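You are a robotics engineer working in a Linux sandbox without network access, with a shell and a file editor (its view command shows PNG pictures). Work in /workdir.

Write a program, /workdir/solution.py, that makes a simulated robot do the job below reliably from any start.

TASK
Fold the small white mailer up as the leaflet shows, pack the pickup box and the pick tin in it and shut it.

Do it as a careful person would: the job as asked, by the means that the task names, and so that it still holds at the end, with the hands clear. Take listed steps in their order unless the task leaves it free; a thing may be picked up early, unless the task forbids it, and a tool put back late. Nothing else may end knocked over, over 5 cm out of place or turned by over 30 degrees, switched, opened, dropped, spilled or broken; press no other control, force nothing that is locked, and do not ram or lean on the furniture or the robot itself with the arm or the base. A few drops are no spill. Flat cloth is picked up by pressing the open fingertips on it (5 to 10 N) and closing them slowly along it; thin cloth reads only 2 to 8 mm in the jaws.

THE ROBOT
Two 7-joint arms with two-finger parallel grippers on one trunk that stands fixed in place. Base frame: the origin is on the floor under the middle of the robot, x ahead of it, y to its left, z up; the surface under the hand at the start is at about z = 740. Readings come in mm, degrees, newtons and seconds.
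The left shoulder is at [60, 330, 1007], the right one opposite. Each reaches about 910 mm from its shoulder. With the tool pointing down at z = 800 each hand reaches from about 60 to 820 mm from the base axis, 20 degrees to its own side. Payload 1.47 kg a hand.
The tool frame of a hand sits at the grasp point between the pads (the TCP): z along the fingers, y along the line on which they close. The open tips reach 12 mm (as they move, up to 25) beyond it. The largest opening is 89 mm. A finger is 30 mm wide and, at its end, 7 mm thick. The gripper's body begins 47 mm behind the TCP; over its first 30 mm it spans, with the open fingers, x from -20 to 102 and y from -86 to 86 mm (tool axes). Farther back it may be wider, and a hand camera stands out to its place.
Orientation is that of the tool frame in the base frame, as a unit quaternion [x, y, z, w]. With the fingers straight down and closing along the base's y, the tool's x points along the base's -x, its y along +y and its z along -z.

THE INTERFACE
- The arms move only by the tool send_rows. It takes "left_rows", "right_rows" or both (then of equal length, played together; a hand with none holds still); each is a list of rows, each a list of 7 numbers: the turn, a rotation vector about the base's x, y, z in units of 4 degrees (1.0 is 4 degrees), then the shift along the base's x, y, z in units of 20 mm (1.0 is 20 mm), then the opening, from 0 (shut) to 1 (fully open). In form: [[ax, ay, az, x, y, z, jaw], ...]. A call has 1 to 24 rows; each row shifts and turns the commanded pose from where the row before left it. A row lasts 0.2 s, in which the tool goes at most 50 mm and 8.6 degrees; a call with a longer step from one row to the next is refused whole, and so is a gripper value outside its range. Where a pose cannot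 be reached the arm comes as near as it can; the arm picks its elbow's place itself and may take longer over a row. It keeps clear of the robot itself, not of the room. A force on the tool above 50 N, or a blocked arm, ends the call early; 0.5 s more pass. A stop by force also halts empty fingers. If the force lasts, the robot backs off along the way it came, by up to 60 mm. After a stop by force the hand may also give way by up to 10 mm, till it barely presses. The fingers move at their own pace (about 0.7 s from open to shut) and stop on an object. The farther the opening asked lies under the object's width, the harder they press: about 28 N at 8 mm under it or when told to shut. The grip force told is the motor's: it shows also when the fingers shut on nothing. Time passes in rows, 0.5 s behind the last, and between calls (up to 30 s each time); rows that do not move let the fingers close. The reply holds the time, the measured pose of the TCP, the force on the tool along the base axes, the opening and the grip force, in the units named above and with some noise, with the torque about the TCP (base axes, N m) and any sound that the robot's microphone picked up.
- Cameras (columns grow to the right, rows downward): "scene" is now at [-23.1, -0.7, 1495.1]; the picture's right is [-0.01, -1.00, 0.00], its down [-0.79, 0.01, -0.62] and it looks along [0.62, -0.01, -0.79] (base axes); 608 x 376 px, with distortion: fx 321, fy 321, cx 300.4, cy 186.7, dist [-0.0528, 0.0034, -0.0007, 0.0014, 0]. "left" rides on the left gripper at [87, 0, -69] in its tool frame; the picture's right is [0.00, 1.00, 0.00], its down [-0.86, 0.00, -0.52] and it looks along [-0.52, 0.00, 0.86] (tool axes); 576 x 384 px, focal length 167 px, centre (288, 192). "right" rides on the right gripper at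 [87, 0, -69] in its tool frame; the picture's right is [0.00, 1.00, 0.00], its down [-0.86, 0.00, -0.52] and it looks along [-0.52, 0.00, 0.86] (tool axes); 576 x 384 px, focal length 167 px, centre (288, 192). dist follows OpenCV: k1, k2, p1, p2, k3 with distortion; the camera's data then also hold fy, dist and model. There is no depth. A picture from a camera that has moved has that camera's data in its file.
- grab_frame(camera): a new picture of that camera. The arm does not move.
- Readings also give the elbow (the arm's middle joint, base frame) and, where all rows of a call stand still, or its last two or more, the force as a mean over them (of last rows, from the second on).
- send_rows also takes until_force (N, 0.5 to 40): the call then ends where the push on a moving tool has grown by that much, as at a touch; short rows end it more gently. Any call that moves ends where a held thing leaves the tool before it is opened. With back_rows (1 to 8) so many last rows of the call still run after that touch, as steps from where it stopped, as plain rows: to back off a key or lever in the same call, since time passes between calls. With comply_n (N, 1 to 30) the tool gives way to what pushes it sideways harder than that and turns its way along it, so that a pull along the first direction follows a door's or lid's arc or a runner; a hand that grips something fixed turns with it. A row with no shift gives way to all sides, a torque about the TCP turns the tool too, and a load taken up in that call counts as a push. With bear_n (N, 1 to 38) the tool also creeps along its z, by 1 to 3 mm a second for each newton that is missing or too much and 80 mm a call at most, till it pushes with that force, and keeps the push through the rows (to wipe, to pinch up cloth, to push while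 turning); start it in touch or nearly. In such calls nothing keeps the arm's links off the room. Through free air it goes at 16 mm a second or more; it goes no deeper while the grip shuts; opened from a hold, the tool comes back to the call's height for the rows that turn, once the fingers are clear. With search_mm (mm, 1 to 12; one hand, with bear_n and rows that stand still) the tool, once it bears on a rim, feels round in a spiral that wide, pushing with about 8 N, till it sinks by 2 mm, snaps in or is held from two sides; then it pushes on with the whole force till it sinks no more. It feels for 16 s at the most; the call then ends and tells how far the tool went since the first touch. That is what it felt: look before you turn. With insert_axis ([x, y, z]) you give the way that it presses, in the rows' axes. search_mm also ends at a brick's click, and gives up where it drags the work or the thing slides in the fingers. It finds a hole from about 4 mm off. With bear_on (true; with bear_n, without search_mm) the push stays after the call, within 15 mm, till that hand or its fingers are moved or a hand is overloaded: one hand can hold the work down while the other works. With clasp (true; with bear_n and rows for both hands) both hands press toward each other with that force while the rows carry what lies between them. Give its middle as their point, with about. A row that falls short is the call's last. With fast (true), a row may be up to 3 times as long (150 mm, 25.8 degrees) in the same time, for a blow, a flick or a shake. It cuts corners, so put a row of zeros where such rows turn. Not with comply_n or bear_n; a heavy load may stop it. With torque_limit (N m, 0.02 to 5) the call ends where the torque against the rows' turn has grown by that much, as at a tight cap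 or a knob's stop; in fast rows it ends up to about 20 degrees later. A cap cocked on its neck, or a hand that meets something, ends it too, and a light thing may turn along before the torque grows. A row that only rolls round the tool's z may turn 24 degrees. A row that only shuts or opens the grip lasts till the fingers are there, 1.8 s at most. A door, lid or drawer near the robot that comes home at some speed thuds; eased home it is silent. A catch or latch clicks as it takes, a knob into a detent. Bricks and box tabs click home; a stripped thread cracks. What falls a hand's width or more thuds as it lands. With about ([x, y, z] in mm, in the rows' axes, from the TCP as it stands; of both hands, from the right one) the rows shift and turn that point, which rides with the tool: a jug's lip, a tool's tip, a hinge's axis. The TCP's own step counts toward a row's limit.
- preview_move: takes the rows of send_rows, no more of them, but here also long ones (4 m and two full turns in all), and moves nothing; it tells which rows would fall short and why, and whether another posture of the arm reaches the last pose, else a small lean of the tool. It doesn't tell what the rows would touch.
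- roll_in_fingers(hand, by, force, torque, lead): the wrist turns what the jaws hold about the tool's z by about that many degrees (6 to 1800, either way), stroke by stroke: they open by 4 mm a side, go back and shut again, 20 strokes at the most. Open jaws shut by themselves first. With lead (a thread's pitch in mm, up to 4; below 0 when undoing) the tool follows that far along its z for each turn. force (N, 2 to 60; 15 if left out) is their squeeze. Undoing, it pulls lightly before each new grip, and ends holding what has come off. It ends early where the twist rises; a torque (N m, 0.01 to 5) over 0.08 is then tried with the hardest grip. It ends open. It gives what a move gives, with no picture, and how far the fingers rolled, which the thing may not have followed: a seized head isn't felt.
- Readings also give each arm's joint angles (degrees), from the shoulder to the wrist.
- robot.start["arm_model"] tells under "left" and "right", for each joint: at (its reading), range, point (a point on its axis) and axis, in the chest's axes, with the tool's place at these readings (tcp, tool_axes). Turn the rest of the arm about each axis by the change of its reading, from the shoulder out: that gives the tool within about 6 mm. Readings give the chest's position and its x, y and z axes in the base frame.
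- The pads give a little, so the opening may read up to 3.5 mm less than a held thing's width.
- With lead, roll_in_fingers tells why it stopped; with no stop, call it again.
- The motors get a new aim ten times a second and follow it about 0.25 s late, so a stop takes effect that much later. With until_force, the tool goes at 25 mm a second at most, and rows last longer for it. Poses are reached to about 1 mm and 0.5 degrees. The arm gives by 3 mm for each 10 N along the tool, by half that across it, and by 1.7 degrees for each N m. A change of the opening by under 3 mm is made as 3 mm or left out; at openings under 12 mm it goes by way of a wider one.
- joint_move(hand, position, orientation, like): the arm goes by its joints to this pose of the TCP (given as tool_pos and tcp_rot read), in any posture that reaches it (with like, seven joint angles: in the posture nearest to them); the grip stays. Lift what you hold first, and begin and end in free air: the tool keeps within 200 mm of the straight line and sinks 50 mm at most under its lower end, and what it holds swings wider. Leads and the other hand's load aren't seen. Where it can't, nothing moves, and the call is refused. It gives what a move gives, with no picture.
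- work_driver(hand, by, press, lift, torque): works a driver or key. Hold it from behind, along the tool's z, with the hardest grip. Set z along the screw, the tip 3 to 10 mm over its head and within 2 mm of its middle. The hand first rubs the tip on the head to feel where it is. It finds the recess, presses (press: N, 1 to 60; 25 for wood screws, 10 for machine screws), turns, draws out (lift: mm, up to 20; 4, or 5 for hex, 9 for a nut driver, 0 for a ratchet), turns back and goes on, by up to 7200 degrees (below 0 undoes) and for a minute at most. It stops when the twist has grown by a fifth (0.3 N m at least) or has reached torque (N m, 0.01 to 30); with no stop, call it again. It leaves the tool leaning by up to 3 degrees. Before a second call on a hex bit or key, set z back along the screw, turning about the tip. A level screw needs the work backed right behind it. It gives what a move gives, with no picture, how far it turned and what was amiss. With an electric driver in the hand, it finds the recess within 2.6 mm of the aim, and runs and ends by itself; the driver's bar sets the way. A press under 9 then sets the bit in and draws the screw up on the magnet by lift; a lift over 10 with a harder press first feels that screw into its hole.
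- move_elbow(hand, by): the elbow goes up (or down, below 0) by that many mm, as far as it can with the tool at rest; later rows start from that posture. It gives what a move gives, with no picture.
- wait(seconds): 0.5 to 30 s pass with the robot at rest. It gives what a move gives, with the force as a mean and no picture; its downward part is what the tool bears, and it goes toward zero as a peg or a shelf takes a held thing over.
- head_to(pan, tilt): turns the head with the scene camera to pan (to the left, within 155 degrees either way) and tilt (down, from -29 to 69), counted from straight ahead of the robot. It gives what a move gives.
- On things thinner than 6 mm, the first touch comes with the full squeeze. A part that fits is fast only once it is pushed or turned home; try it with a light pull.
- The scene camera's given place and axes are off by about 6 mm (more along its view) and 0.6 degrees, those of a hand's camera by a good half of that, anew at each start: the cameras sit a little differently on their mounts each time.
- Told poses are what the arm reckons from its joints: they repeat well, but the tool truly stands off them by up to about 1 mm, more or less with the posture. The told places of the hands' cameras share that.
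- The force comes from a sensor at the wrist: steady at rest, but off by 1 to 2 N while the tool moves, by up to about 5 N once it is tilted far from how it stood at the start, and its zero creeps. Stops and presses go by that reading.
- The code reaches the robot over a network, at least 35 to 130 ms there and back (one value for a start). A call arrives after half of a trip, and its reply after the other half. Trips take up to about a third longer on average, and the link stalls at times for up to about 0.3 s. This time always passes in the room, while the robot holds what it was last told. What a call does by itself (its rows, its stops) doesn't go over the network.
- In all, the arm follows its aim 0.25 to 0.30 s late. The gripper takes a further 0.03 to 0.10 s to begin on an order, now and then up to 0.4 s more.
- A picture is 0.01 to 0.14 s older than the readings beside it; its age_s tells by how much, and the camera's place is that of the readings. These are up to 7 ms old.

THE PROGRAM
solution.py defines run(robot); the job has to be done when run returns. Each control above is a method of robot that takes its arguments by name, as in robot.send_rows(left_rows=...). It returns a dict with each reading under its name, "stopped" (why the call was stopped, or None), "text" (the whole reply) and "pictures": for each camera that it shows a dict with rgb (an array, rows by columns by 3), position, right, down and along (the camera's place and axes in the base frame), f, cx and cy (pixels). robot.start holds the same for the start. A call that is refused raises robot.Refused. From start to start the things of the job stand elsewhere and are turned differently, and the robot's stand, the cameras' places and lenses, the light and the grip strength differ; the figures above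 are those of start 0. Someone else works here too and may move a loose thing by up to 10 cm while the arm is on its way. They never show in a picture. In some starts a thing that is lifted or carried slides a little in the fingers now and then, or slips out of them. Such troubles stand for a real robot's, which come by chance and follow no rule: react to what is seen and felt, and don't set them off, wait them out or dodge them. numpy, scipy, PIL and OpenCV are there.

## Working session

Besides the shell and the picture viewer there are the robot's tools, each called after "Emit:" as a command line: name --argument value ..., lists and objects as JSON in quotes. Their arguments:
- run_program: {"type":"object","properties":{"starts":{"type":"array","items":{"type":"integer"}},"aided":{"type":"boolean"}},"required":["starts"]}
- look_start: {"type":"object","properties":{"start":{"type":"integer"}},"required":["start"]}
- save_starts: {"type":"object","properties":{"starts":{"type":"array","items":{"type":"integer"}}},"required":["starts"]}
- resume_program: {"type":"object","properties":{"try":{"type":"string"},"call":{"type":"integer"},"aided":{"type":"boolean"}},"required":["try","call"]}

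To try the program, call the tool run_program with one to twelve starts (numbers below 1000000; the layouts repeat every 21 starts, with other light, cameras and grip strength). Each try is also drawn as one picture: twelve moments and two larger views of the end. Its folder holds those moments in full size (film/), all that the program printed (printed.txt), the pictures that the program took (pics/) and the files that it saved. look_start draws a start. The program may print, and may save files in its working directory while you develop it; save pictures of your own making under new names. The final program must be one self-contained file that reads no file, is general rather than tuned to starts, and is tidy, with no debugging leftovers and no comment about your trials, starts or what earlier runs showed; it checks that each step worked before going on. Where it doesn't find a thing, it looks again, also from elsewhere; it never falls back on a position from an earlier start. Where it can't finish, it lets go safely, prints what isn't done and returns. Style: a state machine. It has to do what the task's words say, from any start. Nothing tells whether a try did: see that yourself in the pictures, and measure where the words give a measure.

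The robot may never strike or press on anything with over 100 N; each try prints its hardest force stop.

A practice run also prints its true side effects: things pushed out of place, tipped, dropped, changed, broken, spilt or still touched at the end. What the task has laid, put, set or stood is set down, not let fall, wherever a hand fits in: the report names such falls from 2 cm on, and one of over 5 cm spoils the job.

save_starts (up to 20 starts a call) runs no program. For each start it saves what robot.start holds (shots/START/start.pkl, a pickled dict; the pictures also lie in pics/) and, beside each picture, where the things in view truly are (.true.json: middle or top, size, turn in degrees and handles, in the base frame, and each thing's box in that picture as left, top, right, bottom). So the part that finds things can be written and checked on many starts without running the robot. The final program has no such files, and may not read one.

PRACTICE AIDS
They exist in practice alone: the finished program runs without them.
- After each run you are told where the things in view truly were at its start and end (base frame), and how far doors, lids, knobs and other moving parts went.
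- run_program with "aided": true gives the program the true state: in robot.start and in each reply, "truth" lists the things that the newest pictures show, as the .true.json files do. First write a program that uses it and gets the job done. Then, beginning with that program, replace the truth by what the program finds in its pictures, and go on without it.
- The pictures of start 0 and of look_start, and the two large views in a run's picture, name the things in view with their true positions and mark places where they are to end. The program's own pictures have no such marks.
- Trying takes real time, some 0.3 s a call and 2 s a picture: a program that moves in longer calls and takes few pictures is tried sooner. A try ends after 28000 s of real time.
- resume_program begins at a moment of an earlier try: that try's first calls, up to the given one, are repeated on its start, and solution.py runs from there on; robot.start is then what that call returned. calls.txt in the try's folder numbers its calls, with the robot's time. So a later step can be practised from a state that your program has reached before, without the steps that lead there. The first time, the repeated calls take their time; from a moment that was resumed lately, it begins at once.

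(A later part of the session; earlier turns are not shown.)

```bash
cd /workdir && cat src/p3_eyes.py src/p4_plan.py
```

```text
# ---------------------------------------------------------------- seeing

FRINGE = 0.4  # pixels by which a colour spreads beyond its edge


class Chart:
    """A grid over the table's plane; rows run along x and columns along y."""

    def __init__(self, x_range, y_range, cell):
        self.low, self.cell = vec(x_range[0], y_range[0]), cell
        self.x, self.y = np.meshgrid(np.arange(*x_range, cell), np.arange(*y_range, cell), indexing="ij")
        self.points = np.stack([self.x, self.y, np.full(self.x.shape, TABLE)], -1)

    def cells(self, points):
        return ((np.asarray(points)[..., :2] - self.low) / self.cell)[..., ::-1]

    def cover(self, outlines):
        return painted(self.x.shape, [self.cells(outline) for outline in outlines])


def painted(shape, outlines):
    """A mask of the polygons, which are given as (column, row)."""
    mask = np.zeros(shape, np.uint8)
    for outline in outlines:
        cv2.fillPoly(mask, [np.round(np.clip(outline, -5000, 5000) * 16).astype(np.int32)], 1, shift=4)
    return mask


def grown(mask, cells):
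    return cv2.dilate(mask, cv2.getStructuringElement(cv2.MORPH_ELLIPSE, (2 * cells + 1, 2 * cells + 1)))


def sampled(image, pixels, outside=np.nan):
    flat = np.asarray(pixels, np.float32).reshape(-1, pixels.shape[-2], 2)
    values = cv2.remap(image.astype(np.float32), flat, None, cv2.INTER_LINEAR, borderValue=outside)
    return values.reshape(pixels.shape[:-1])


class View:
    """A picture. Its warmth is log(red / blue) less that of the wooden table: card is colder, the tin warmer."""

    def __init__(self, camera, picture, mounts, edge=None):
        self.camera, self.picture, self.mounts = camera, picture, mounts
        self.position = np.asarray(picture["position"], float)
        self.axes = Rotation.from_matrix([picture["right"], picture["down"], picture["along"]]).as_matrix()
        self.rgb = cv2.GaussianBlur(picture["rgb"].astype(np.float32), (0, 0), 0.6) + 2
        self.edge = edge or table_edge(self)
        table = self.project(Chart((self.edge + 15, self.edge + 290), (-450, 450), 6).points)
        self.warmth, self.green = np.log(self.rgb[..., 0] / self.rgb[..., 2]), np.log(self.rgb[..., 1] / self.rgb[..., 0])
        warmth, green, red = (sampled(image, table) for image in (self.warmth, self.green, self.rgb[..., 0]))
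        require(np.isfinite(warmth).sum() > 100, "the table is out of the camera's view")
        lit = red > 0.6 * np.nanpercentile(red, 80)
        wood = lit & (np.abs(warmth - np.percentile(warmth[lit], 80)) < 0.12)
        self.warmth -= np.median(warmth[wood])
        self.green -= np.median(green[wood])
        self.brightness = self.rgb.max(-1) / np.median(red[wood])
        self.dark = self.brightness < 0.27

    def project(self, points, mount=None):
        """Pixels of points in the base frame; mount tells how the camera sits off its told pose."""
        mount = self.mounts[self.camera] if mount is None else mount
        local = (points - self.position) @ (cv2.Rodrigues(np.radians(mount[3:]))[0] @ self.axes).T + mount[:3]
        depth = np.maximum(local[..., 2], 1)
        x, y = local[..., 0] / depth, local[..., 1] / depth
        lens = self.picture
        if lens.get("dist") is not None:
            k1, k2, p1, p2, k3 = lens["dist"]
            r = np.minimum(x * x + y * y, 3)
            scale = 1 + r * (k1 + r * (k2 + r * k3))
            x, y = (x * scale + 2 * p1 * x * y + p2 * (r + 2 * x * x),
                    y * scale + p1 * (r + 2 * y * y) + 2 * p2 * x * y)
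        return np.stack([lens["cx"] - 0.5 + lens["f"] * x, lens["cy"] - 0.5 + lens.get("fy", lens["f"]) * y], -1)

    def tinted(self, tint):
        return (self.warmth > tint[0]) & (self.warmth < tint[1]) & ~self.dark

    def wooden(self):
        return self.tinted((-0.16, 0.25))

    def marked(self, mark):
        """The pixels in the colour that tells an item from all else on the table."""
        if mark == "teal":
            return (self.green > 0.3) & ~self.dark
        return (self.warmth > 0.25) & (self.green < -0.1) & (self.brightness > 0.55)

    def share_of(self, item, place):
        """How much of the item's silhouette at this place has its colour."""
        inside = self.silhouette(item.faces, place) > 0
        return np.sum(self.marked(item.mark) & inside) / max(inside.sum(), 1)

    def covering(self, outline):
        """The pixels within a polygon in the base frame, as far as it lies before the camera."""
        points = np.vstack([np.linspace(a, b, 30) for a, b in zip(outline, np.roll(outline, -1, 0))])
        ahead = points[(points - self.position) @ self.axes[2] > 15]
        return painted(self.dark.shape, [self.project(ahead)] if len(ahead) else [])

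    def facing(self, faces, place):
        eye = place.to_local(self.position)
        return sorted((face for face in faces if (eye - face.corners[0]) @ face.normal > 0),
                      key=lambda face: -np.linalg.norm(eye - face.corners.mean(0)))

    def silhouette(self, faces, place):
        return painted(self.dark.shape, [self.project(place.to_base(face.corners)) for face in faces])

    def outline(self, faces, place):
        """Points on the firm edges where the thing's tint ends, and the normals in the picture that point out of it."""
        points, ahead, plain, mask = [], [], [], np.zeros(self.dark.shape)
        for face in self.facing(faces, place):
            mask[self.silhouette([face], place) > 0] = 1 if face.plain else -1
            for a, b in zip(face.corners, np.roll(face.corners, 1, 0)) if face.firm else ():
                count = max(1, round(np.linalg.norm(b - a) / 5))
                points += [a + (b - a) * (k + 0.5) / count for k in range(count)]
                ahead += [unit(b - a)] * count
                plain += [face.plain] * count
        points = np.array(points)
        pixels = self.project(place.to_base(points))
        along = self.project(place.to_base(points + ahead)) - pixels
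        normals = along[:, ::-1] * (1, -1) / (np.linalg.norm(along, axis=1, keepdims=True) + 1e-9)
        plus, minus = (sampled(mask, pixels[:, None] + normals[:, None] * k * vec(2, 3.5, 5)[:, None]) for k in (1, -1))
        outward, inward = ((inside[:, 0] > 0.8) & np.where(plain, np.abs(outside).max(1) < 0.2, outside[:, 0] < -0.8)
                           for inside, outside in ((minus, plus), (plus, minus)))
        keep = outward | inward
        return points[keep], (normals * np.where(outward, 1, -1)[:, None])[keep]

    def edges(self, pixels, normals, tint, span):
        """How far out along each normal the tint gives way to the table: nan where it doesn't, inf where hidden."""
        offsets = np.arange(-span - 2, span + 2.01, 0.5)
        probes = pixels[:, None] + normals[:, None] * offsets[:, None]
        sign = 1 if tint[1] < 0 else -1
        warmth = sampled(self.warmth, probes) * sign
        rise = np.nan_to_num(warmth[:, 6:-2] - warmth[:, 2:-6])
        rise[~(np.abs(warmth[:, 8:]) < 0.2)] = 0
        best = np.argmax(rise - 0.06 * np.abs(offsets[4:-4]) / span, 1)
        found = np.full(len(pixels), np.nan)
        for i in np.flatnonzero(rise[np.arange(len(best)), best] > 0.12):
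            slope = np.diff(warmth[i, best[i]:best[i] + 9])
            if np.isfinite(slope).all():
                found[i] = np.average(offsets[best[i]:best[i] + 8] + 0.25, weights=np.maximum(slope, 0) ** 2) - FRINGE
        near = probes[:, np.abs(offsets) <= 3]
        found[~(sampled(self.dark, near).max(1) < 0.3)] = np.inf
        return found

    def search(self, faces, tint, near, span, yaws, mark=None):
        """Where, within span (x, y) of near, a patch of that tint has the thing's shape, and the match (1 at best)."""
        size = max(np.abs(face.corners).max() for face in faces) * 1.2 + 40
        cell = 5 if size > 150 else 2.5
        low, high = np.subtract(near[:2], span), np.add(near[:2], span)
        chart = Chart((low[0] - size, high[0] + size), (low[1] - size, high[1] + size), cell)
        stencil = Chart((near.x - size, near.x + size), (near.y - size, near.y + size), cell)
        pixels = self.project(chart.points)
        patch, table = sampled(self.tinted(tint), pixels, 0), sampled(self.wooden(), pixels, 0)
        colour = sampled(self.marked(mark), pixels, 0) * (chart.x > self.edge) if mark else None

        def share(image, mask):
            return cv2.matchTemplate(np.float32(image), np.float32(mask / mask.sum()), cv2.TM_CCORR)

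        best = (-1, near)
        for yaw in yaws:
            place = Place(near.x, near.y, yaw)
            shape = stencil.cover([self.shadow(place.to_base(face.corners)) for face in faces])
            match = share(patch, shape & grown(1 - shape, 6)) * share(table, grown(shape, 4) - shape)
            if mark:
                match *= np.minimum(share(colour, shape) / 0.15, 1)
            _, score, _, (column, row) = cv2.minMaxLoc(match)
            best = max(best, (score, Place(low[0] + row * cell, low[1] + column * cell, yaw)))
        return best[1], best[0]

    def shadow(self, points):
        """Where the rays through these points meet the table."""
        drop = np.maximum(self.position[2] - points[:, 2:], 20)
        return self.position + (points - self.position) * (self.position[2] - TABLE) / drop


def fit(views, faces, tint, place, calibrate=False):
    """Lays the thing's outline on the edges in the views; gives its place and the share of the outline found there.

    With calibrate the cameras' mounts are fitted too, and kept if the outline is found.
    """
    mounts = dict(views[0].mounts)
    free = sorted({view.camera for view in views}) if calibrate else []
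    spread = np.array([[6, 6, 6, 0.6, 0.6, 0.6] if camera == "scene" else [4, 4, 4, 0.4, 0.4, 0.4]
                       for camera in free]).ravel()
    guess = np.r_[place, np.zeros(len(spread))]

    def unpack(values):
        return Place(*values[:3]), mounts | {camera: values[3 + 6 * i:9 + 6 * i] for i, camera in enumerate(free)}

    def misfit(values, marks):
        at, fitted = unpack(values)
        errors = [((view.project(at.to_base(points), fitted[view.camera]) - pixels) * normals).sum(1)
                  for view, points, pixels, normals in marks]
        return np.concatenate(errors + [values[3:] / spread * 0.5, (values[:3] - place) * 0.01])

    outlines = [view.outline(faces, place) for view in views]
    for span in (12, 8, 4, 3, 2):
        at, fitted = unpack(guess)
        marks, visible = [], 0
        for view, (points, normals) in zip(views, outlines):
            if len(points):
                pixels = view.project(at.to_base(points), fitted[view.camera])
                found = view.edges(pixels, normals, tint, span / 2 + 1 if view.camera == "scene" else span)
                good = np.isfinite(found)
                marks.append((view, points[good], (pixels + normals * np.nan_to_num(found, posinf=0)[:, None])[good],
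                              normals[good]))
                visible += np.sum(~np.isinf(found))
        if sum(len(mark[1]) for mark in marks) < 12:
            return place, 0.0
        guess = least_squares(misfit, guess, loss="cauchy", f_scale=span / 4, args=(marks,), max_nfev=15).x
    share = np.sum(np.abs(misfit(guess, marks)[:-3 - len(spread)]) < 1.3) / visible
    at, fitted = unpack(guess)
    if calibrate and share > 0.6:
        views[0].mounts.update(fitted)
    return at, share


def table_edge(view):
    """The x of the table's front edge, where the bright top begins."""
    chart = Chart((250, 620), (-350, 350), 2)
    red = sampled(view.rgb[..., 0], view.project(chart.points))
    return chart.x[2 + np.argmax(np.nanmedian(red[4:] - red[:-4], 1)), 0]


# ---------------------------------------------------------------- where to work

def rectangle(u0, u1, v0, v1):
    return np.array([(u0, v0, 0), (u1, v0, 0), (u1, v1, 0), (u0, v1, 0)], float)


# The room that the mailer and the fingers take on the table, and that the hands take above it.
SIDE_WALLS = rectangle(-56, 56, -213, 213)
BLANK = [SIDE_WALLS, rectangle(-113, 212, -130, 130), rectangle(212, 270, -72, 72)]
ROOM_TURNED = BLANK + [rectangle(270, 345, -25, 25), rectangle(-170, -112, -70, 50), rectangle(-100, 100, -160, 160)]
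ROOM_SQUARE = [SIDE_WALLS, rectangle(-125, 190, -200, 200), rectangle(-22, 22, -250, 250)]
AIR_TURNED = [rectangle(270, 380, -40, 60), rectangle(-120, -30, 100, 180)]
AIR_SQUARE = [rectangle(-60, 125, -340, 340)]

TURNED_YAW = -65  # With the lid pointing to the right, its far edge is within reach.
SHOULDERS = {hand: vec(60, 330 * hand) for hand in HANDS}


class Slide(NamedTuple):
    """A move of the flat blank with a finger in each of two opposite inner corners of its outline."""
    start: Place
    end: Place
    corners: dict


class Layout:
    """The table with what stands on it, and the places chosen for the work."""

    def __init__(self, view, edge, blank, items):
        self.edge, self.blank = edge, blank
        self.chart = Chart((edge + 15, edge + 520), (-680, 680), 4)
        wood = sampled(view.wooden(), view.project(self.chart.points), 0) > 0.5
        known = self.chart.cover([blank.to_base(outline) for outline in BLANK] + [
            view.shadow(place.to_base(face.corners)) for item, place in items.items() for face in item.faces])
        self.taken = cv2.morphologyEx(np.uint8(~wood & (grown(known, 4) == 0)), cv2.MORPH_OPEN, np.ones((4, 4)))
        self.free = cv2.distanceTransform(1 - self.taken, cv2.DIST_L2, 5) * self.chart.cell
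        self.turned, self.square = min(self.choices(), key=lambda places: self.cost(*places, items))

    def choices(self):
        for y in range(-60, 121, 15):
            for back in (0, 30, 60):
                yield (Place(max(self.edge + 110, 445), y, TURNED_YAW),
                       Place(float(np.clip(500, self.edge + 60, self.edge + 140)), y - back, 0))

    def cost(self, turned, square, items):
        room = self.room(self.blank, turned, square)
        air = self.swept(AIR_TURNED, turned) | self.swept(AIR_SQUARE, square)
        crowding = np.maximum(20 - self.free[(room | air) > 0], 0).sum() / 20
        in_way = sum(self.overlaps(room, item, place) for item, place in items.items())
        return crowding + 12 * in_way + 0.15 * abs(square.y) + 0.05 * abs(turned.y - 30)

    def swept(self, outlines, start, end=None):
        places = [start.toward(end, share) for share in np.linspace(0, 1, 12)] if end else [start]
        return self.chart.cover([place.to_base(outline) for place in places for outline in outlines])

    def room(self, flat, turned, square):
        """The room needed from now on; flat and turned are None once the mailer has left these places."""
        room = self.swept(ROOM_SQUARE, square)
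        if turned:
            room |= self.swept(ROOM_TURNED, turned) | self.swept([SIDE_WALLS], turned, square)
        if flat:
            room |= self.swept(BLANK, flat, turned)
        return room

    def footprint(self, item, place):
        return self.chart.cover([place.to_base(item.faces[0].corners)])

    def overlaps(self, room, item, place):
        return bool((grown(self.footprint(item, place), 1) & room).any())

    def spot_for(self, item, place, hand, room):
        """The nearest place for an item that is clear of this room and leaves space for the hand."""
        clear = cv2.distanceTransform(1 - room, cv2.DIST_L2, 5) * self.chart.cell
        x, y = self.chart.x, self.chart.y
        good = ((clear > item.radius + 20) & (self.free > item.radius + 45) & (x > self.edge + 70)
                & (np.hypot(x - SHOULDERS[hand][0], y - SHOULDERS[hand][1]) < 660) & (hand * y > 0))
        require(good.any(), f"there is no room for the {item.name}")
        nearest = np.argmin(np.where(good, np.hypot(x - place.x, y - place.y), np.inf))
        return Place(x.flat[nearest], y.flat[nearest], place.yaw)

    def strain(self, slide):
        """By how much a slide comes too near to the limits of the table or the arms."""
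        worst = -np.inf
        for share in np.linspace(0, 1, 7):
            place = slide.start.toward(slide.end, share)
            at = {hand: place.to_base(slide.corners[hand])[:2] for hand in HANDS}
            worst = max(worst, at[RIGHT][1] - at[LEFT][1] - 10, *(self.edge + 8 - p[0] for p in at.values()),
                        *(np.linalg.norm(p - SHOULDERS[hand]) - 690 for hand, p in at.items()))
        return worst

    def best_slide(self, start, end):
        slides = [Slide(start, end, {hand: hand * vec(u, v, 0) for hand in HANDS})
                  for v in (140, -140) for u in (-71, 71)]
        return min(slides, key=self.strain)

    def next_slide(self, start):
        """A slide to the turned place, or to a place on the way if no pair of corners serves all along."""
        direct = self.best_slide(start, self.turned)
        if self.strain(direct) <= 0:
            return direct
        stops = [Place(self.edge + x, start.toward(self.turned, 0.5).y, start.toward(self.turned, share).yaw)
                 for x in range(110, 201, 15) for share in (0, 0.25, 0.5, 0.75, 1)]
        firsts = [self.best_slide(start, stop) for stop in stops]
        first = min(firsts, key=lambda slide: max(self.strain(slide), self.strain(self.best_slide(slide.end, self.turned))))
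        return min(first, direct, key=self.strain)
```

```bash
cd /workdir && cat build.py overlay.py h3.py lg.py vf.py
```

```text
"""build.py [final] [from=RUN:STATE[:call]] [stop=STATE] [sb=N] [hook=file]"""
import sys,glob,re
o=dict(a.split('=') if '=' in a else (a,1) for a in sys.argv[1:])
src=''.join(open(f).read() for f in sorted(glob.glob('/workdir/src/p*.py')))
if 'final' not in o:
    res=None
    if 'from' in o:
      res=[]
      for spec in o['from'].split(','):
        r,st,*c=spec.split(':')
        for d in glob.glob(f'/workdir/runs/{r}*'):
          for f in sorted(glob.glob(d+f'/st_{int(c[0]):03d}_{st}.b64' if c else d+f'/st_*_{st}.b64'))[:1]:
            res.append(open(f).read()); print('resume: try',d.split('/')[-1],'call',int(re.search(r'/st_(\d+)',f)[1]))
    src+=open('/workdir/overlay.py').read()+f"\nHOOK=None\nRESUME={res!r}\nSTOP_AT={o.get('stop')!r}\nTRUTH={'truth' in o}\nMAX_SETBACKS={int(o.get('sb',0))}\n"
    if 'hook' in o: src+=open(o['hook']).read()
open(o.get('out','/workdir/solution.py'),'w').write(src)
compile(src,'solution.py','exec')


# ================================================================ DEVELOPMENT OVERLAY
import base64, pickle, sys, traceback, zlib
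np.set_printoptions(precision=1, suppress=True, linewidth=250)
SHORT = {'front wall': 'F', 'back wall': 'B', 'lid': 'L', 'tuck flap': 'T'}
for _s in ('left', 'right'):
    for _n, _k in (('front ear', 'fe'), ('back ear', 'be'), ('lid wing', 'w'), ('outer wall', 'o'), ('wall top', 't'), ('inner wall', 'i')):
        SHORT[f'{_s} {_n}'] = _s[0] + _k


def f3(v):
    return ','.join('%.1f' % x for x in v)


class Proxy:
    def __init__(self, robot, start, n):
        self.r, self.start, self.n, self.Refused = robot, start, n, robot.Refused
        self.T, self.A, self.job, self.fresh, self.t = {}, {}, None, set(), 0
        self.note(start)

    def log(self, *a):
        with open('log.txt', 'a') as f:
            print(*a, file=f)

    def note(self, r):
        out = []
        self.t = r.get('time_s', self.t)
        if r.get('truth'):
            self.fresh = set()
        for t in r.get('truth') or []:
            name = t['name'].replace('small white mailer ', '')
            self.fresh.add(name)
            if 'now' in t:
                k = SHORT.get(name, name)
                if abs(self.A.get(k, 0) - t['now']) > 0.7:
                    out.append('%s=%.0f' % (k, t['now']))
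                    self.A[k] = t['now']
            elif name in ('small white mailer', 'pickup box', 'pick tin'):
                v = vec(*t['centre'], wrap(t['yaw'] + 90 * (name[0] == 's')), t.get('tilt', 0))
                if name not in self.T or np.abs(v - self.T[name]).max() > 0.5:
                    out.append('%s@%s' % ({'s': 'M'}.get(name[0], name[-3:]), ','.join('%.0f' % x for x in v)))
                self.T[name] = v
        return ' '.join(out)

    def true_place(self, name='small white mailer'):
        v = self.T.get(name)
        return None if v is None else Place(v[0], v[1], v[3])

    def __getattr__(self, name):
        def call(**kw):
            where = [f'{f.name}:{f.lineno}' for f in traceback.extract_stack()[:-1] if f.name in Job.__dict__ and f.name not in ('run', 'step', 'view')]
            try:
                r = getattr(self.r, name)(**kw)
            except self.Refused as e:
                self.log('REFUSED', name, where, e)
                self.n += 1
                raise
            self.n += 1
            tr = self.note(r)
            o = [self.n, '%.1f' % self.t, '>'.join(where[-2:]), kw.get('camera') or {'send_rows': ''}.get(name, name)]
            if name != 'grab_frame' and self.job:
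                fr = self.job.arms.frame
                for h in ('left', 'right'):
                    if f'{h}_rows' in kw or kw.get('hand') == h or np.linalg.norm(r[h + '_contact_force']) > 4:
                        R = Rotation.from_quat(r[h + '_tcp_rot']).as_matrix()
                        o.append('|%s %s F%s w%.1f' % (h[0].upper() if f'{h}_rows' in kw else h[0], f3(fr.to_local(r[h + '_tool_pos'] + TIP * R[:, 2])),
                                                       f3(np.array(r[h + '_contact_force']) @ fr.axes), r[h + '_width']))
                extra = [l for l in r['text'].split('\n') if not l.startswith(('time_s', 'left_', 'right_', 'chest', 'stops so far', 'head pan', 'left joints', 'right joints'))]
                if extra:
                    tr += ' >> ' + ' | '.join(extra).replace('; the commanded pose is now the measured one', '')[:170]
            self.log(*o, '#', tr)
            with open('rec.pkl', 'ab') as f:
                pickle.dump((self.n, name, kw, {k: v for k, v in r.items() if k != 'pictures'}), f)
            if name == 'grab_frame' and self.job:
                with open('frames.pkl', 'ab') as f:
                    j = self.job
                    pickle.dump(dict(n=self.n, camera=kw['camera'], pic=r['pictures'][kw['camera']], mounts=dict(j.mounts), edge=j.edge,
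                                     mailer=j.mailer and tuple(j.mailer), folds=dict(j.folds), loose=set(j.loose), T=dict(self.T), A=dict(self.A),
                                     fresh=set(self.fresh), where=where), f)
            return r
        return call


def plain(v):
    if isinstance(v, Place): return ('@P', tuple(map(float, v)))
    if isinstance(v, Item): return ('@I', v.name)
    if isinstance(v, State): return ('@S', v.name)
    if isinstance(v, (Layout, Chart)): return ('@O', type(v).__name__, plain({k: x for k, x in v.__dict__.items() if k not in ('x', 'y', 'points', 'free')}))
    if isinstance(v, Counter): return ('@C', [(plain(k), x) for k, x in v.items()])
    if isinstance(v, dict): return ('@D', [(plain(k), plain(x)) for k, x in v.items()])
    if isinstance(v, np.ndarray): return ('@A', v.tolist(), str(v.dtype))
    if isinstance(v, (list, tuple, set)): return ('@' + type(v).__name__, [plain(x) for x in v])
    if isinstance(v, np.generic): return v.item()
    return v


def rich(v):
    if not isinstance(v, tuple): return v
    k = v[0]
    if k == '@P': return Place(*v[1])
    if k == '@I': return BOX if v[1] == BOX.name else TIN
    if k == '@S': return State[v[1]]
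    if k == '@C': return Counter({rich(a): b for a, b in v[1]})
    if k == '@D': return {rich(a): rich(b) for a, b in v[1]}
    if k == '@A': return np.array(v[1], v[2])
    if k == '@O':
        o = object.__new__(globals()[v[1]])
        o.__dict__.update(rich(v[2]))
        if v[1] == 'Layout':
            o.chart = Chart((o.edge + 15, o.edge + 520), (-680, 680), 4)
            o.free = cv2.distanceTransform(1 - o.taken, cv2.DIST_L2, 5) * o.chart.cell
        return o
    return {'@list': list, '@tuple': tuple, '@set': set}[k](rich(x) for x in v[1])


class DevJob(Job):
    def step(self):
        P = self.robot
        d = dict(n=P.n, A=P.A, T=P.T, start={k: v for k, v in P.start.items() if k not in ('pictures', 'truth')},
                 job={k: v for k, v in self.__dict__.items() if k not in ('robot', 'arms')},
                 arms={k: v for k, v in self.arms.__dict__.items() if k not in ('robot', 'chains', 'reply')},
                 reply={k: v for k, v in self.arms.reply.items() if k not in ('pictures', 'truth')})
        with open('st_%03d_%s.b64' % (P.n, self.state.name), 'w') as f:
            f.write(base64.b64encode(zlib.compress(pickle.dumps(plain(d)))).decode())
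        P.log('=====', self.state.name, 'after call', P.n, ' '.join('%s=%.0f' % kv for kv in P.A.items() if abs(kv[1]) > 1))
        if self.state.name == STOP_AT or sum(self.setbacks.values()) > MAX_SETBACKS:
            print('stop before', self.state.name, 'call', P.n, 't', P.t, ' '.join('%s=%.0f' % kv for kv in P.A.items() if abs(kv[1]) > 1))
            raise SystemExit
        try:
            if HOOK: HOOK(self)
            return super().step()
        except (Setback, P.Refused) as e:
            P.log('!!!!! SETBACK', e)
            print('call', P.n, end=' ')
            raise

    def locate(self, *a, **k):
        old = self.mailer
        P = self.robot
        try:
            r = super().locate(*a, **k)
        except Setback:
            if not TRUTH: raise
            P.log('   locate FAILED')
            r = [self.view(NAME[h]) for h in a]
        t = P.true_place()
        if t:
            e = lambda p: f3([*t.to_local(vec(p.x, p.y, TABLE))[:2], wrap(p.yaw - t.yaw)])
            P.log('   locate: err', e(self.mailer), 'before', e(old), '' if 'small white mailer' in P.fresh else '(stale)')
            if TRUTH and (t.distance(self.mailer) > 3 or abs(wrap(t.yaw - self.mailer.yaw)) > 1.5):
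                self.mailer = self.arms.frame = t
                P.log('   locate REPLACED')
        return r


_fit = fit


def fit(views, faces, tint, place, *a, **k):
    r = _fit(views, faces, tint, place, *a, **k)
    with open('log.txt', 'a') as f:
        print('   fit', [v.camera for v in views], len(faces), f3(r[0]), 'share %.2f' % r[1], file=f)
    return r


def run(robot):
    if RESUME:
        ds = [rich(pickle.loads(zlib.decompress(base64.b64decode(r)))) for r in RESUME]
        d = min(ds, key=lambda d: sum(np.abs(np.subtract(d['reply'][k], robot.start[k])).sum() for k in ('left_tool_pos', 'right_tool_pos')))
        P = Proxy(robot, d['start'], d['n'])
        P.A, P.T = d['A'], d['T']
        job = DevJob(P)
        job.__dict__.update(d['job'])
        job.arms.__dict__.update(d['arms'])
        job.arms.reply = d['reply']
    else:
        P = Proxy(robot, robot.start, 0)
        job = DevJob(P)
    P.job = job
    try:
        job.run()
    except SystemExit:
        pass
    print('end t', P.t, 'calls', P.n, ' '.join('%s=%.0f' % kv for kv in P.A.items()))

def HOOK(self):
    if self.state is State.PACK_BOX:
        a=self.arms
        for hand in HANDS: self.park(hand,-90)
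        for u,w,z,cam in ((0,125,130,-90),(10,110,130,-135),(0,140,130,-160),(0,170,150,0)):
            a.move({h:[Way((u,h*w,z),upright(heading(h*cam)),0)] for h in HANDS})
            self.view('left'); self.view('right')
        self.view('scene')
"""lg.py RUN [from_call [to_call]] [-v] : condensed log"""
import sys,glob,re
a=[x for x in sys.argv[1:] if x!='-v']; verbose='-v' in sys.argv
for d in sorted(glob.glob(f'/workdir/runs/{a[0]}*')):
    print('#####',d.split('/')[-1]); lo=a[1] if len(a)>1 else '0'; hi=a[2] if len(a)>2 else '9999'; n=0; on=False
    for l in open(d+'/log.txt'):
        l=l.rstrip(); m=re.match(r'(\d+) [\d.]+ ',l)
        if m: n=int(m[1])
        if not on and (n>=int(lo) if lo.isdigit() else l.startswith('===== '+lo)): on=True
        elif on and (n>int(hi) if hi.isdigit() else l.startswith('===== '+hi)): print(l[:200]); break
        if not on: continue
        l=re.sub(r'^(\d+) [\d.]+ ',r'\1 ',l); l=re.sub(r'locate:\d+>','',l); l=re.sub(r'(-?\d+\.\d)(?=[, ])',lambda m:'%.0f'%float(m[1]) if 'err' not in l and 'w'+m[1] not in l else m[1],l)
        l=l.replace(',741,',',').replace(' w0.0','').replace('(the readings are from after the stop)','').replace('the force on the tool changed by as much as was asked; the commanded pose now lies on the row\'s li','touch')
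        if not verbose:
            if m and l.endswith('#') : continue
            if l.startswith('   fit'):
                if ' 34 ' in l: print('   fit',l[-4:],end='')
                continue
            l=re.sub(r'\|[lr] \S+ (F\S+)( w\S+)?',r'|h\1',l)
        print(l[:200])
"""vf.py RUN n n ... [t]: draw frames with the model at the true place (t: with true folds)"""
exec(open('/workdir/fr.py').read())
K={'F':'front','B':'back','L':'lid','T':'flap'}
for c,s in (('l',1),('r',-1)):
    K.update({c+'fe':('front ear',s),c+'be':('back ear',s),c+'w':('wing',s),c+'o':('outer',s),c+'t':('top',s),c+'i':('inner',s)})
def tf(r): return {K[k]:v for k,v in r['A'].items()}
if __name__=='__main__':
    ims=[]; F=None
    for a in sys.argv[1:]:
        if a=='t': continue
        if a[0]=='0' and len(a)>=3: F=frames(a); continue
        r=F[int(a)]; v=view(r)
        ims.append(draw(v,mailer_faces(tf(r) if 't' in sys.argv else r['folds'],r['loose']),CARD_TINT,true(r),sc=1.6))
    grid(ims,2)
```

```bash
cd /workdir && ls runs | tail -20; python3 lg.py 053 120 -v | cut -c1-190 | tail -60; python3 lg.py 054 120 -v | cut -c1-190 | tail -40
```

```text
039_start16
040_start16
041_start16
042_start16
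043_start16
044_start16
045_start16
046_start0
046_start16
046_start9
047_start0
048_start0
048_start16
048_start9
049_start0
050_start0
051_start0
052_start0
053_start0
054_start0
135 left_wall:1286>roll_inner_wall:1248  |L 0,80,11 F0,-5,5 w15.5 |r -2,-86,45 F0,1,6 w50.0 # M@494,-48,0,0 li=101 lo=89 lt=72 rfe=77 rbe=75 F=91 B=90
136 left_wall:1286>roll_inner_wall:1251  |L 0,83,11 F-0,-3,5 w9.2 |r -2,-86,45 F0,1,6 w50.5 # li=110 lt=70
137 left_wall:1286>roll_inner_wall:1253  |L -0,83,11 F7,-2,19 w9.2 |r -2,-86,45 F0,0,6 w50.0 # M@494,-47,0,0 rfe=77 rbe=74
138 left_wall:1286>roll_inner_wall:1253  |L -0,83,11 F4,-4,21 w9.2 |r -2,-86,45 F1,1,6 w50.0 # li=109
139 left_wall:1286>roll_inner_wall:1253  |L -0,83,11 F3,-2,22 w9.2 |r -2,-86,45 F0,1,6 w50.0 # lt=72
140 left_wall:1286>roll_inner_wall:1253  |L -0,83,11 F2,-1,24 w9.2 |r -2,-86,45 F0,1,6 w50.0 # li=108 lt=72
141 left_wall:1286>roll_inner_wall:1254  |L -0,83,11 F-1,0,5 w9.2 |r -2,-86,45 F0,0,6 w50.5 # M@494,-47,742,0,0 li=107 lt=73
142 left_wall:1286>roll_inner_wall:1257  |L -2,83,9 F-0,0,0 w14.0 |r -2,-86,45 F-0,1,6 w50.5 # li=104 lt=75
143 left_wall:1286>roll_inner_wall:1251  |L -0,84,9 F-2,-1,0 w9.2 |r -2,-86,45 F0,0,6 w50.0 # M@494,-47,742,-1,0 lt=76 rfe=76
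144 left_wall:1286>roll_inner_wall:1253  |L -2,84,8 F7,-3,18 w9.2 |r -2,-85,45 F0,1,6 w50.0 # M@494,-46,0,0 rbe=73
145 left_wall:1286>roll_inner_wall:1253  |L -2,84,8 F3,-3,22 w9.2 |r -2,-85,45 F1,1,6 w50.0 #
146 left_wall:1286>roll_inner_wall:1253  |L -2,84,8 F3,-2,22 w9.2 |r -2,-85,45 F1,1,6 w50.0 # lt=76 rfe=75
147 left_wall:1286>roll_inner_wall:1253  |L -2,84,8 F4,-1,24 w9.2 |r -2,-85,45 F1,1,6 w50.0 # li=103
148 left_wall:1286>roll_inner_wall:1254  |L -2,84,8 F-2,0,3 w9.2 |r -2,-86,45 F0,1,6 w50.0 # M@494,-46,742,0,0 lt=78
149 left_wall:1286>roll_inner_wall:1257  |L -3,84,5 F-0,0,0 w14.5 |r -2,-86,45 F0,0,6 w50.0 # li=102
150 left_wall:1286>roll_inner_wall:1258  |L -0,79,89 F-0,0,0 w40.5 |r -2,-86,45 F1,0,6 w50.0 # L=-17
151 roll_inner_wall:1259>seat:1268  |L 0,80,100 F-0,0,0 |r -2,-86,45 F0,0,7 w50.0 #
152 roll_inner_wall:1259>seat:1269  |L -0,79,71 F-0,0,0 |r -2,-86,45 F0,0,6 w50.0 #
153 roll_inner_wall:1259>seat:1269  |L -1,80,64 F5,-2,17 |r -2,-86,45 F1,0,6 w50.0 # M@494,-46,0,0 lt=84 rbe=72 li=95 >> heard: click, click
154 roll_inner_wall:1259>seat:1269  |L -1,79,63 F6,-0,18 |r -2,-86,45 F0,0,6 w50.0 # lt=88 li=92
155 roll_inner_wall:1259>seat:1269  |L -1,79,63 F4,-1,20 |r -2,-86,45 F1,0,6 w50.0 # lt=92 li=89
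156 roll_inner_wall:1259>seat:1269  |L -1,79,63 F5,-0,20 |r -2,-86,45 F0,1,6 w50.0 # lt=92 rfe=74 lo=90 li=88
157 roll_inner_wall:1259>seat:1269  |L -1,79,62 F3,1,21 |r -2,-86,45 F0,1,6 w50.0 # lt=94 li=87
158 left_wall:1287  |L -0,85,100 F-0,0,0 |R 0,-139,128 F1,1,0 # M@490,-45,1,0 lt=93 lo=90 rbe=70 rfe=72
===== RIGHT_WALL after call 158 L=-17 B=90 F=91 lbe=90 rbe=70 rfe=72 lfe=90 li=87 lt=93 lo=90
159 right_wall:1291>park:919  |R -1,-269,248 F0,1,0 #
160 right_wall:1291>park:920  |R -0,-268,248 F0,1,0 #
161 right_wall:1292>park:919  |L 0.0,269,250 F-1,0,0 #
162 right_wall:1292>park:920  |L 1,270,251 F-0,0,0 #
163 right_wall:1293  |L -0,89,150 F0,0,0.0 |R 0,-149,148 F1,1,0.0 #
164 locate:883 left #
165 locate:883 right #
   fit ['left', 'right'] 50 491,-44,1 share 0.73
   locate: err 1.1,1.1,0.1 before 4.1,-0.0,-1.1
   fit ['left', 'right'] 5 577,254,-74 share 0.59
   fit ['left', 'right'] 25 595,-347,43 share 0.51
166 right_wall:1296>seat:1268  |L 0,80,100 F-0,0,0 #
167 right_wall:1296>seat:1269  |L 1,79,71 F-0,0,0 #
168 right_wall:1296>seat:1269  |L -1,81,63 F2,-1,25 # M@490,-45,743,1,1 lt=94
169 right_wall:1296>seat:1269  |L -1,80,63 F2,0,24 # M@490,-45,1,0 li=86
170 right_wall:1296>seat:1269  |L -1,80,63 F2,2,23 # lo=90
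171 right_wall:1296>seat:1269  |L -1,80,63 F1,1,24 #
172 locate:883 right #
   fit ['right'] 50 491,-45,1 share 0.88
   locate: err 0.6,0.3,0.2 before 1.1,1.1,0.1
173 right_wall:1298>raise_side_wall:1226  |l -0,80,63 F1,0,24 |R -1,-239,128 F0,1,0 # M@492,-45,2,0 B=89 rw=-2
174 right_wall:1298>raise_side_wall:1228  |l -0,80,63 F1,1,24 |R -1,-233,6 F1,1,1 # rfe=79
175 right_wall:1298>raise_side_wall:1230  |l -0,80,63 F2,0,24 |R 1,-226,0 F-2,-10,10 #
176 right_wall:1298>raise_side_wall:1231  |l -0,80,63 F1,0,24 |R 1,-226,0 F-3,-8,9 #
177 right_wall:1298>raise_side_wall:1231  |l -0,80,63 F1,1,24 |R 1,-226,1 F-3,-10,7 # M@492,-45,3,0
178 right_wall:1298>raise_side_wall:1231  |l -0,80,63 F1,1,24 |R 1,-226,0 F-4,-7,7 #
179 right_wall:1298>raise_side_wall:1231  |l -0,80,63 F1,1,24 |R 1,-226,1 F-3,-8,5 #
180 right_wall:1298>raise_side_wall:1233  |l -0,80,63 F1,1,24 |R 2,-223,21 F-0,-6,1 # M@492,-44,3,0 ri=8 rt=8 ro=2
181 right_wall:1298>raise_side_wall:1234  |R -0,-77,91 F1,1,0 # M@494,-13,2,0 lo=90 rbe=77 L=-16 ro=1
182 right_wall:1298>raise_side_wall:1236  |R -1,-68,91 F0,0,0.0 #
183 right_wall:1298>raise_side_wall:1239 right #
!!!!! SETBACK the side wall has not come up
184 let_go:929  |L -8,105,133 F-0,0,0 w12.0 # rt=-1
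185 let_go:929  |R -1,-68,179 F0,1,0 w12.0 #
===== RIGHT_WALL after call 185 L=-16 B=89 F=91 lbe=90 rbe=77 rfe=79 lfe=90 li=86 lt=94 lo=90 rw=-2 ri=8
##### 054_start0
120 left_wall:1280>raise_side_wall:1242  |L -0,202,13 F-0,1,0 |R -54,-46,29 F0,1,0 w2.8 # M@495,-48,755,0,9 ro=9 B=64
121 left_wall:1280>raise_side_wall:1244  |L -0,78,94 F0,2,1 |R -53,-43,22 F1,-0,4 w3.2 # M@497,-48,742,-1,0 li=12 lt=28 lo=90 lfe=90 lbe=92 ro=1
122 left_wall:1280>raise_side_wall:1246  |L -1,69,93 F1,1,1 |r -54,-43,22 F0,0.0,4 w2.8 # M@496,-48,742,0,0 li=10 lt=30
123 left_wall:1280>raise_side_wall:1249 left #
124 left_wall:1280>raise_side_wall:1250  |L -1,78,80 F-0,1,2 w50.8 |r -53,-43,22 F1,0,5 w2.8 # M@496,-48,742,-1,0 li=12 lt=50 lbe=95
125 left_wall:1286>leave_front_wall:1184  |R -54,-66,86 F0,1,0 w30.0 # M@497,-52,-1,0 li=11 lt=52 ro=0
126 left_wall:1287  |R 4,-86,43 F-0,-1,6 w90.5 # M@497,-53,0,0 li=10 lt=53 rbe=78
127 left_wall:1288  |R -0,-85,48 F0,1,8 w52.0 # lbe=90 F=92
128 left_wall:1290>roll_inner_wall:1255  |L -1,72,10 F-0,-4,4 w30.0 |r -1,-86,47 F0,1,6 w51.5 # li=63 lo=89 lt=98 rfe=77 rbe=76 F=91 B=91
129 left_wall:1290>roll_inner_wall:1258  |L -1,80,11 F-1,-4,6 w16.0 |r -1,-86,46 F0,1,6 w51.5 # M@497,-49,0,0 li=100 lt=73 rfe=70 rbe=70
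130 left_wall:1290>roll_inner_wall:1261  |L -1,84,11 F1,-3,0 w9.2 |r -1,-86,46 F0,1,7 w51.5 # M@497,-48,742,0,0 li=111 lo=90 lt=69 rfe=67 rbe=68 B=91
131 left_wall:1290>roll_inner_wall:1264  |L -1,84,11 F-4,1,14 w9.2 |r -1,-86,46 F1,1,6 w51.5 # M@497,-48,0,0
132 left_wall:1290>roll_inner_wall:1265  |L -1,83,12 F0,-2,0 w12.8 |r -1,-86,46 F0,1,6 w51.5 # M@497,-47,742,0,0 li=106 rfe=66 rbe=67
133 left_wall:1290>roll_inner_wall:1266  |L -1,83,5 F0,0,4 w13.2 |r -1,-86,46 F0,0,6 w51.5 # M@497,-47,0,0 rfe=65 rbe=66
134 left_wall:1290>roll_inner_wall:1261  |L -2,86,10 F-0,0,-2 w9.5 |r -1,-87,46 F-0,-0,6 w51.5 # M@497,-46,744,0,2 li=111 rfe=64 rbe=65 ro=2
135 left_wall:1290>roll_inner_wall:1264  |L -2,86,5 F2,-1,1 w9.2 |r -2,-86,46 F0,1,6 w51.5 # M@497,-46,742,0,0 li=110 rfe=63 ro=1
136 left_wall:1290>roll_inner_wall:1265  |L -3,87,5 F2,-0,3 w12.5 |r -2,-86,46 F0,1,6 w51.5 # M@497,-46,0,0 rbe=64
137 left_wall:1290>roll_inner_wall:1266  |L -3,85,4 F1,1,3 w12.5 |r -2,-86,46 F0,1,6 w51.5 # li=109
138 left_wall:1290>roll_inner_wall:1267  |L -1,80,90 F0,0,0 w39.5 |r -2,-87,46 F0,-0,6 w51.5 # M@497,-46,742,0,0 rfe=62 L=-18
139 left_wall:1290>roll_inner_wall:1269  |L -1,80,100 F-0,0,0 |r -2,-87,46 F0,-0,6 w51.5 #
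140 left_wall:1290>roll_inner_wall:1270  |L -1,80,71 F-0,1,0 |r -2,-87,46 F0,0,6 w51.5 # M@497,-46,742,0,1
141 left_wall:1290>roll_inner_wall:1270  |L -1,81,64 F4,-1,21 |r -2,-86,46 F1,1,6 w51.5 # M@497,-46,0,0 lt=71 li=108 rbe=63
142 left_wall:1290>roll_inner_wall:1270  |L -1,81,64 F4,1,22 |r -2,-86,46 F1,0,6 w51.5 #
143 left_wall:1290>roll_inner_wall:1270  |L -1,81,64 F2,2,22 |r -2,-86,46 F1,0,6 w51.5 # M@496,-46,0,0
144 left_wall:1290>roll_inner_wall:1270  |L -1,81,64 F2,2,22 |r -2,-86,46 F0,1,6 w51.5 #
145 left_wall:1290>roll_inner_wall:1270  |L -1,81,64 F2,3,24 |r -2,-86,46 F1,0,6 w51.5 #
146 left_wall:1290>roll_inner_wall:1271  |L -2,90,110 F-0,1,0 |r -2,-87,46 F1,0,6 w51.5 # M@496,-46,742,0,0
!!!!! SETBACK the tabs did not click home
147 let_go:929  |L -3,114,197 F-0,0,0 w12.0 |r -2,-87,46 F1,0,6 w51.5 #
148 let_go:929  |R -1,-87,136 F1,1,0 w62.8 # M@499,-42,-2,0 L=-17 rfe=61 rbe=59 B=88
===== LEFT_WALL after call 148 L=-17 B=88 F=91 lbe=90 rbe=59 rfe=61 lfe=90 li=108 lt=71 lo=90
```

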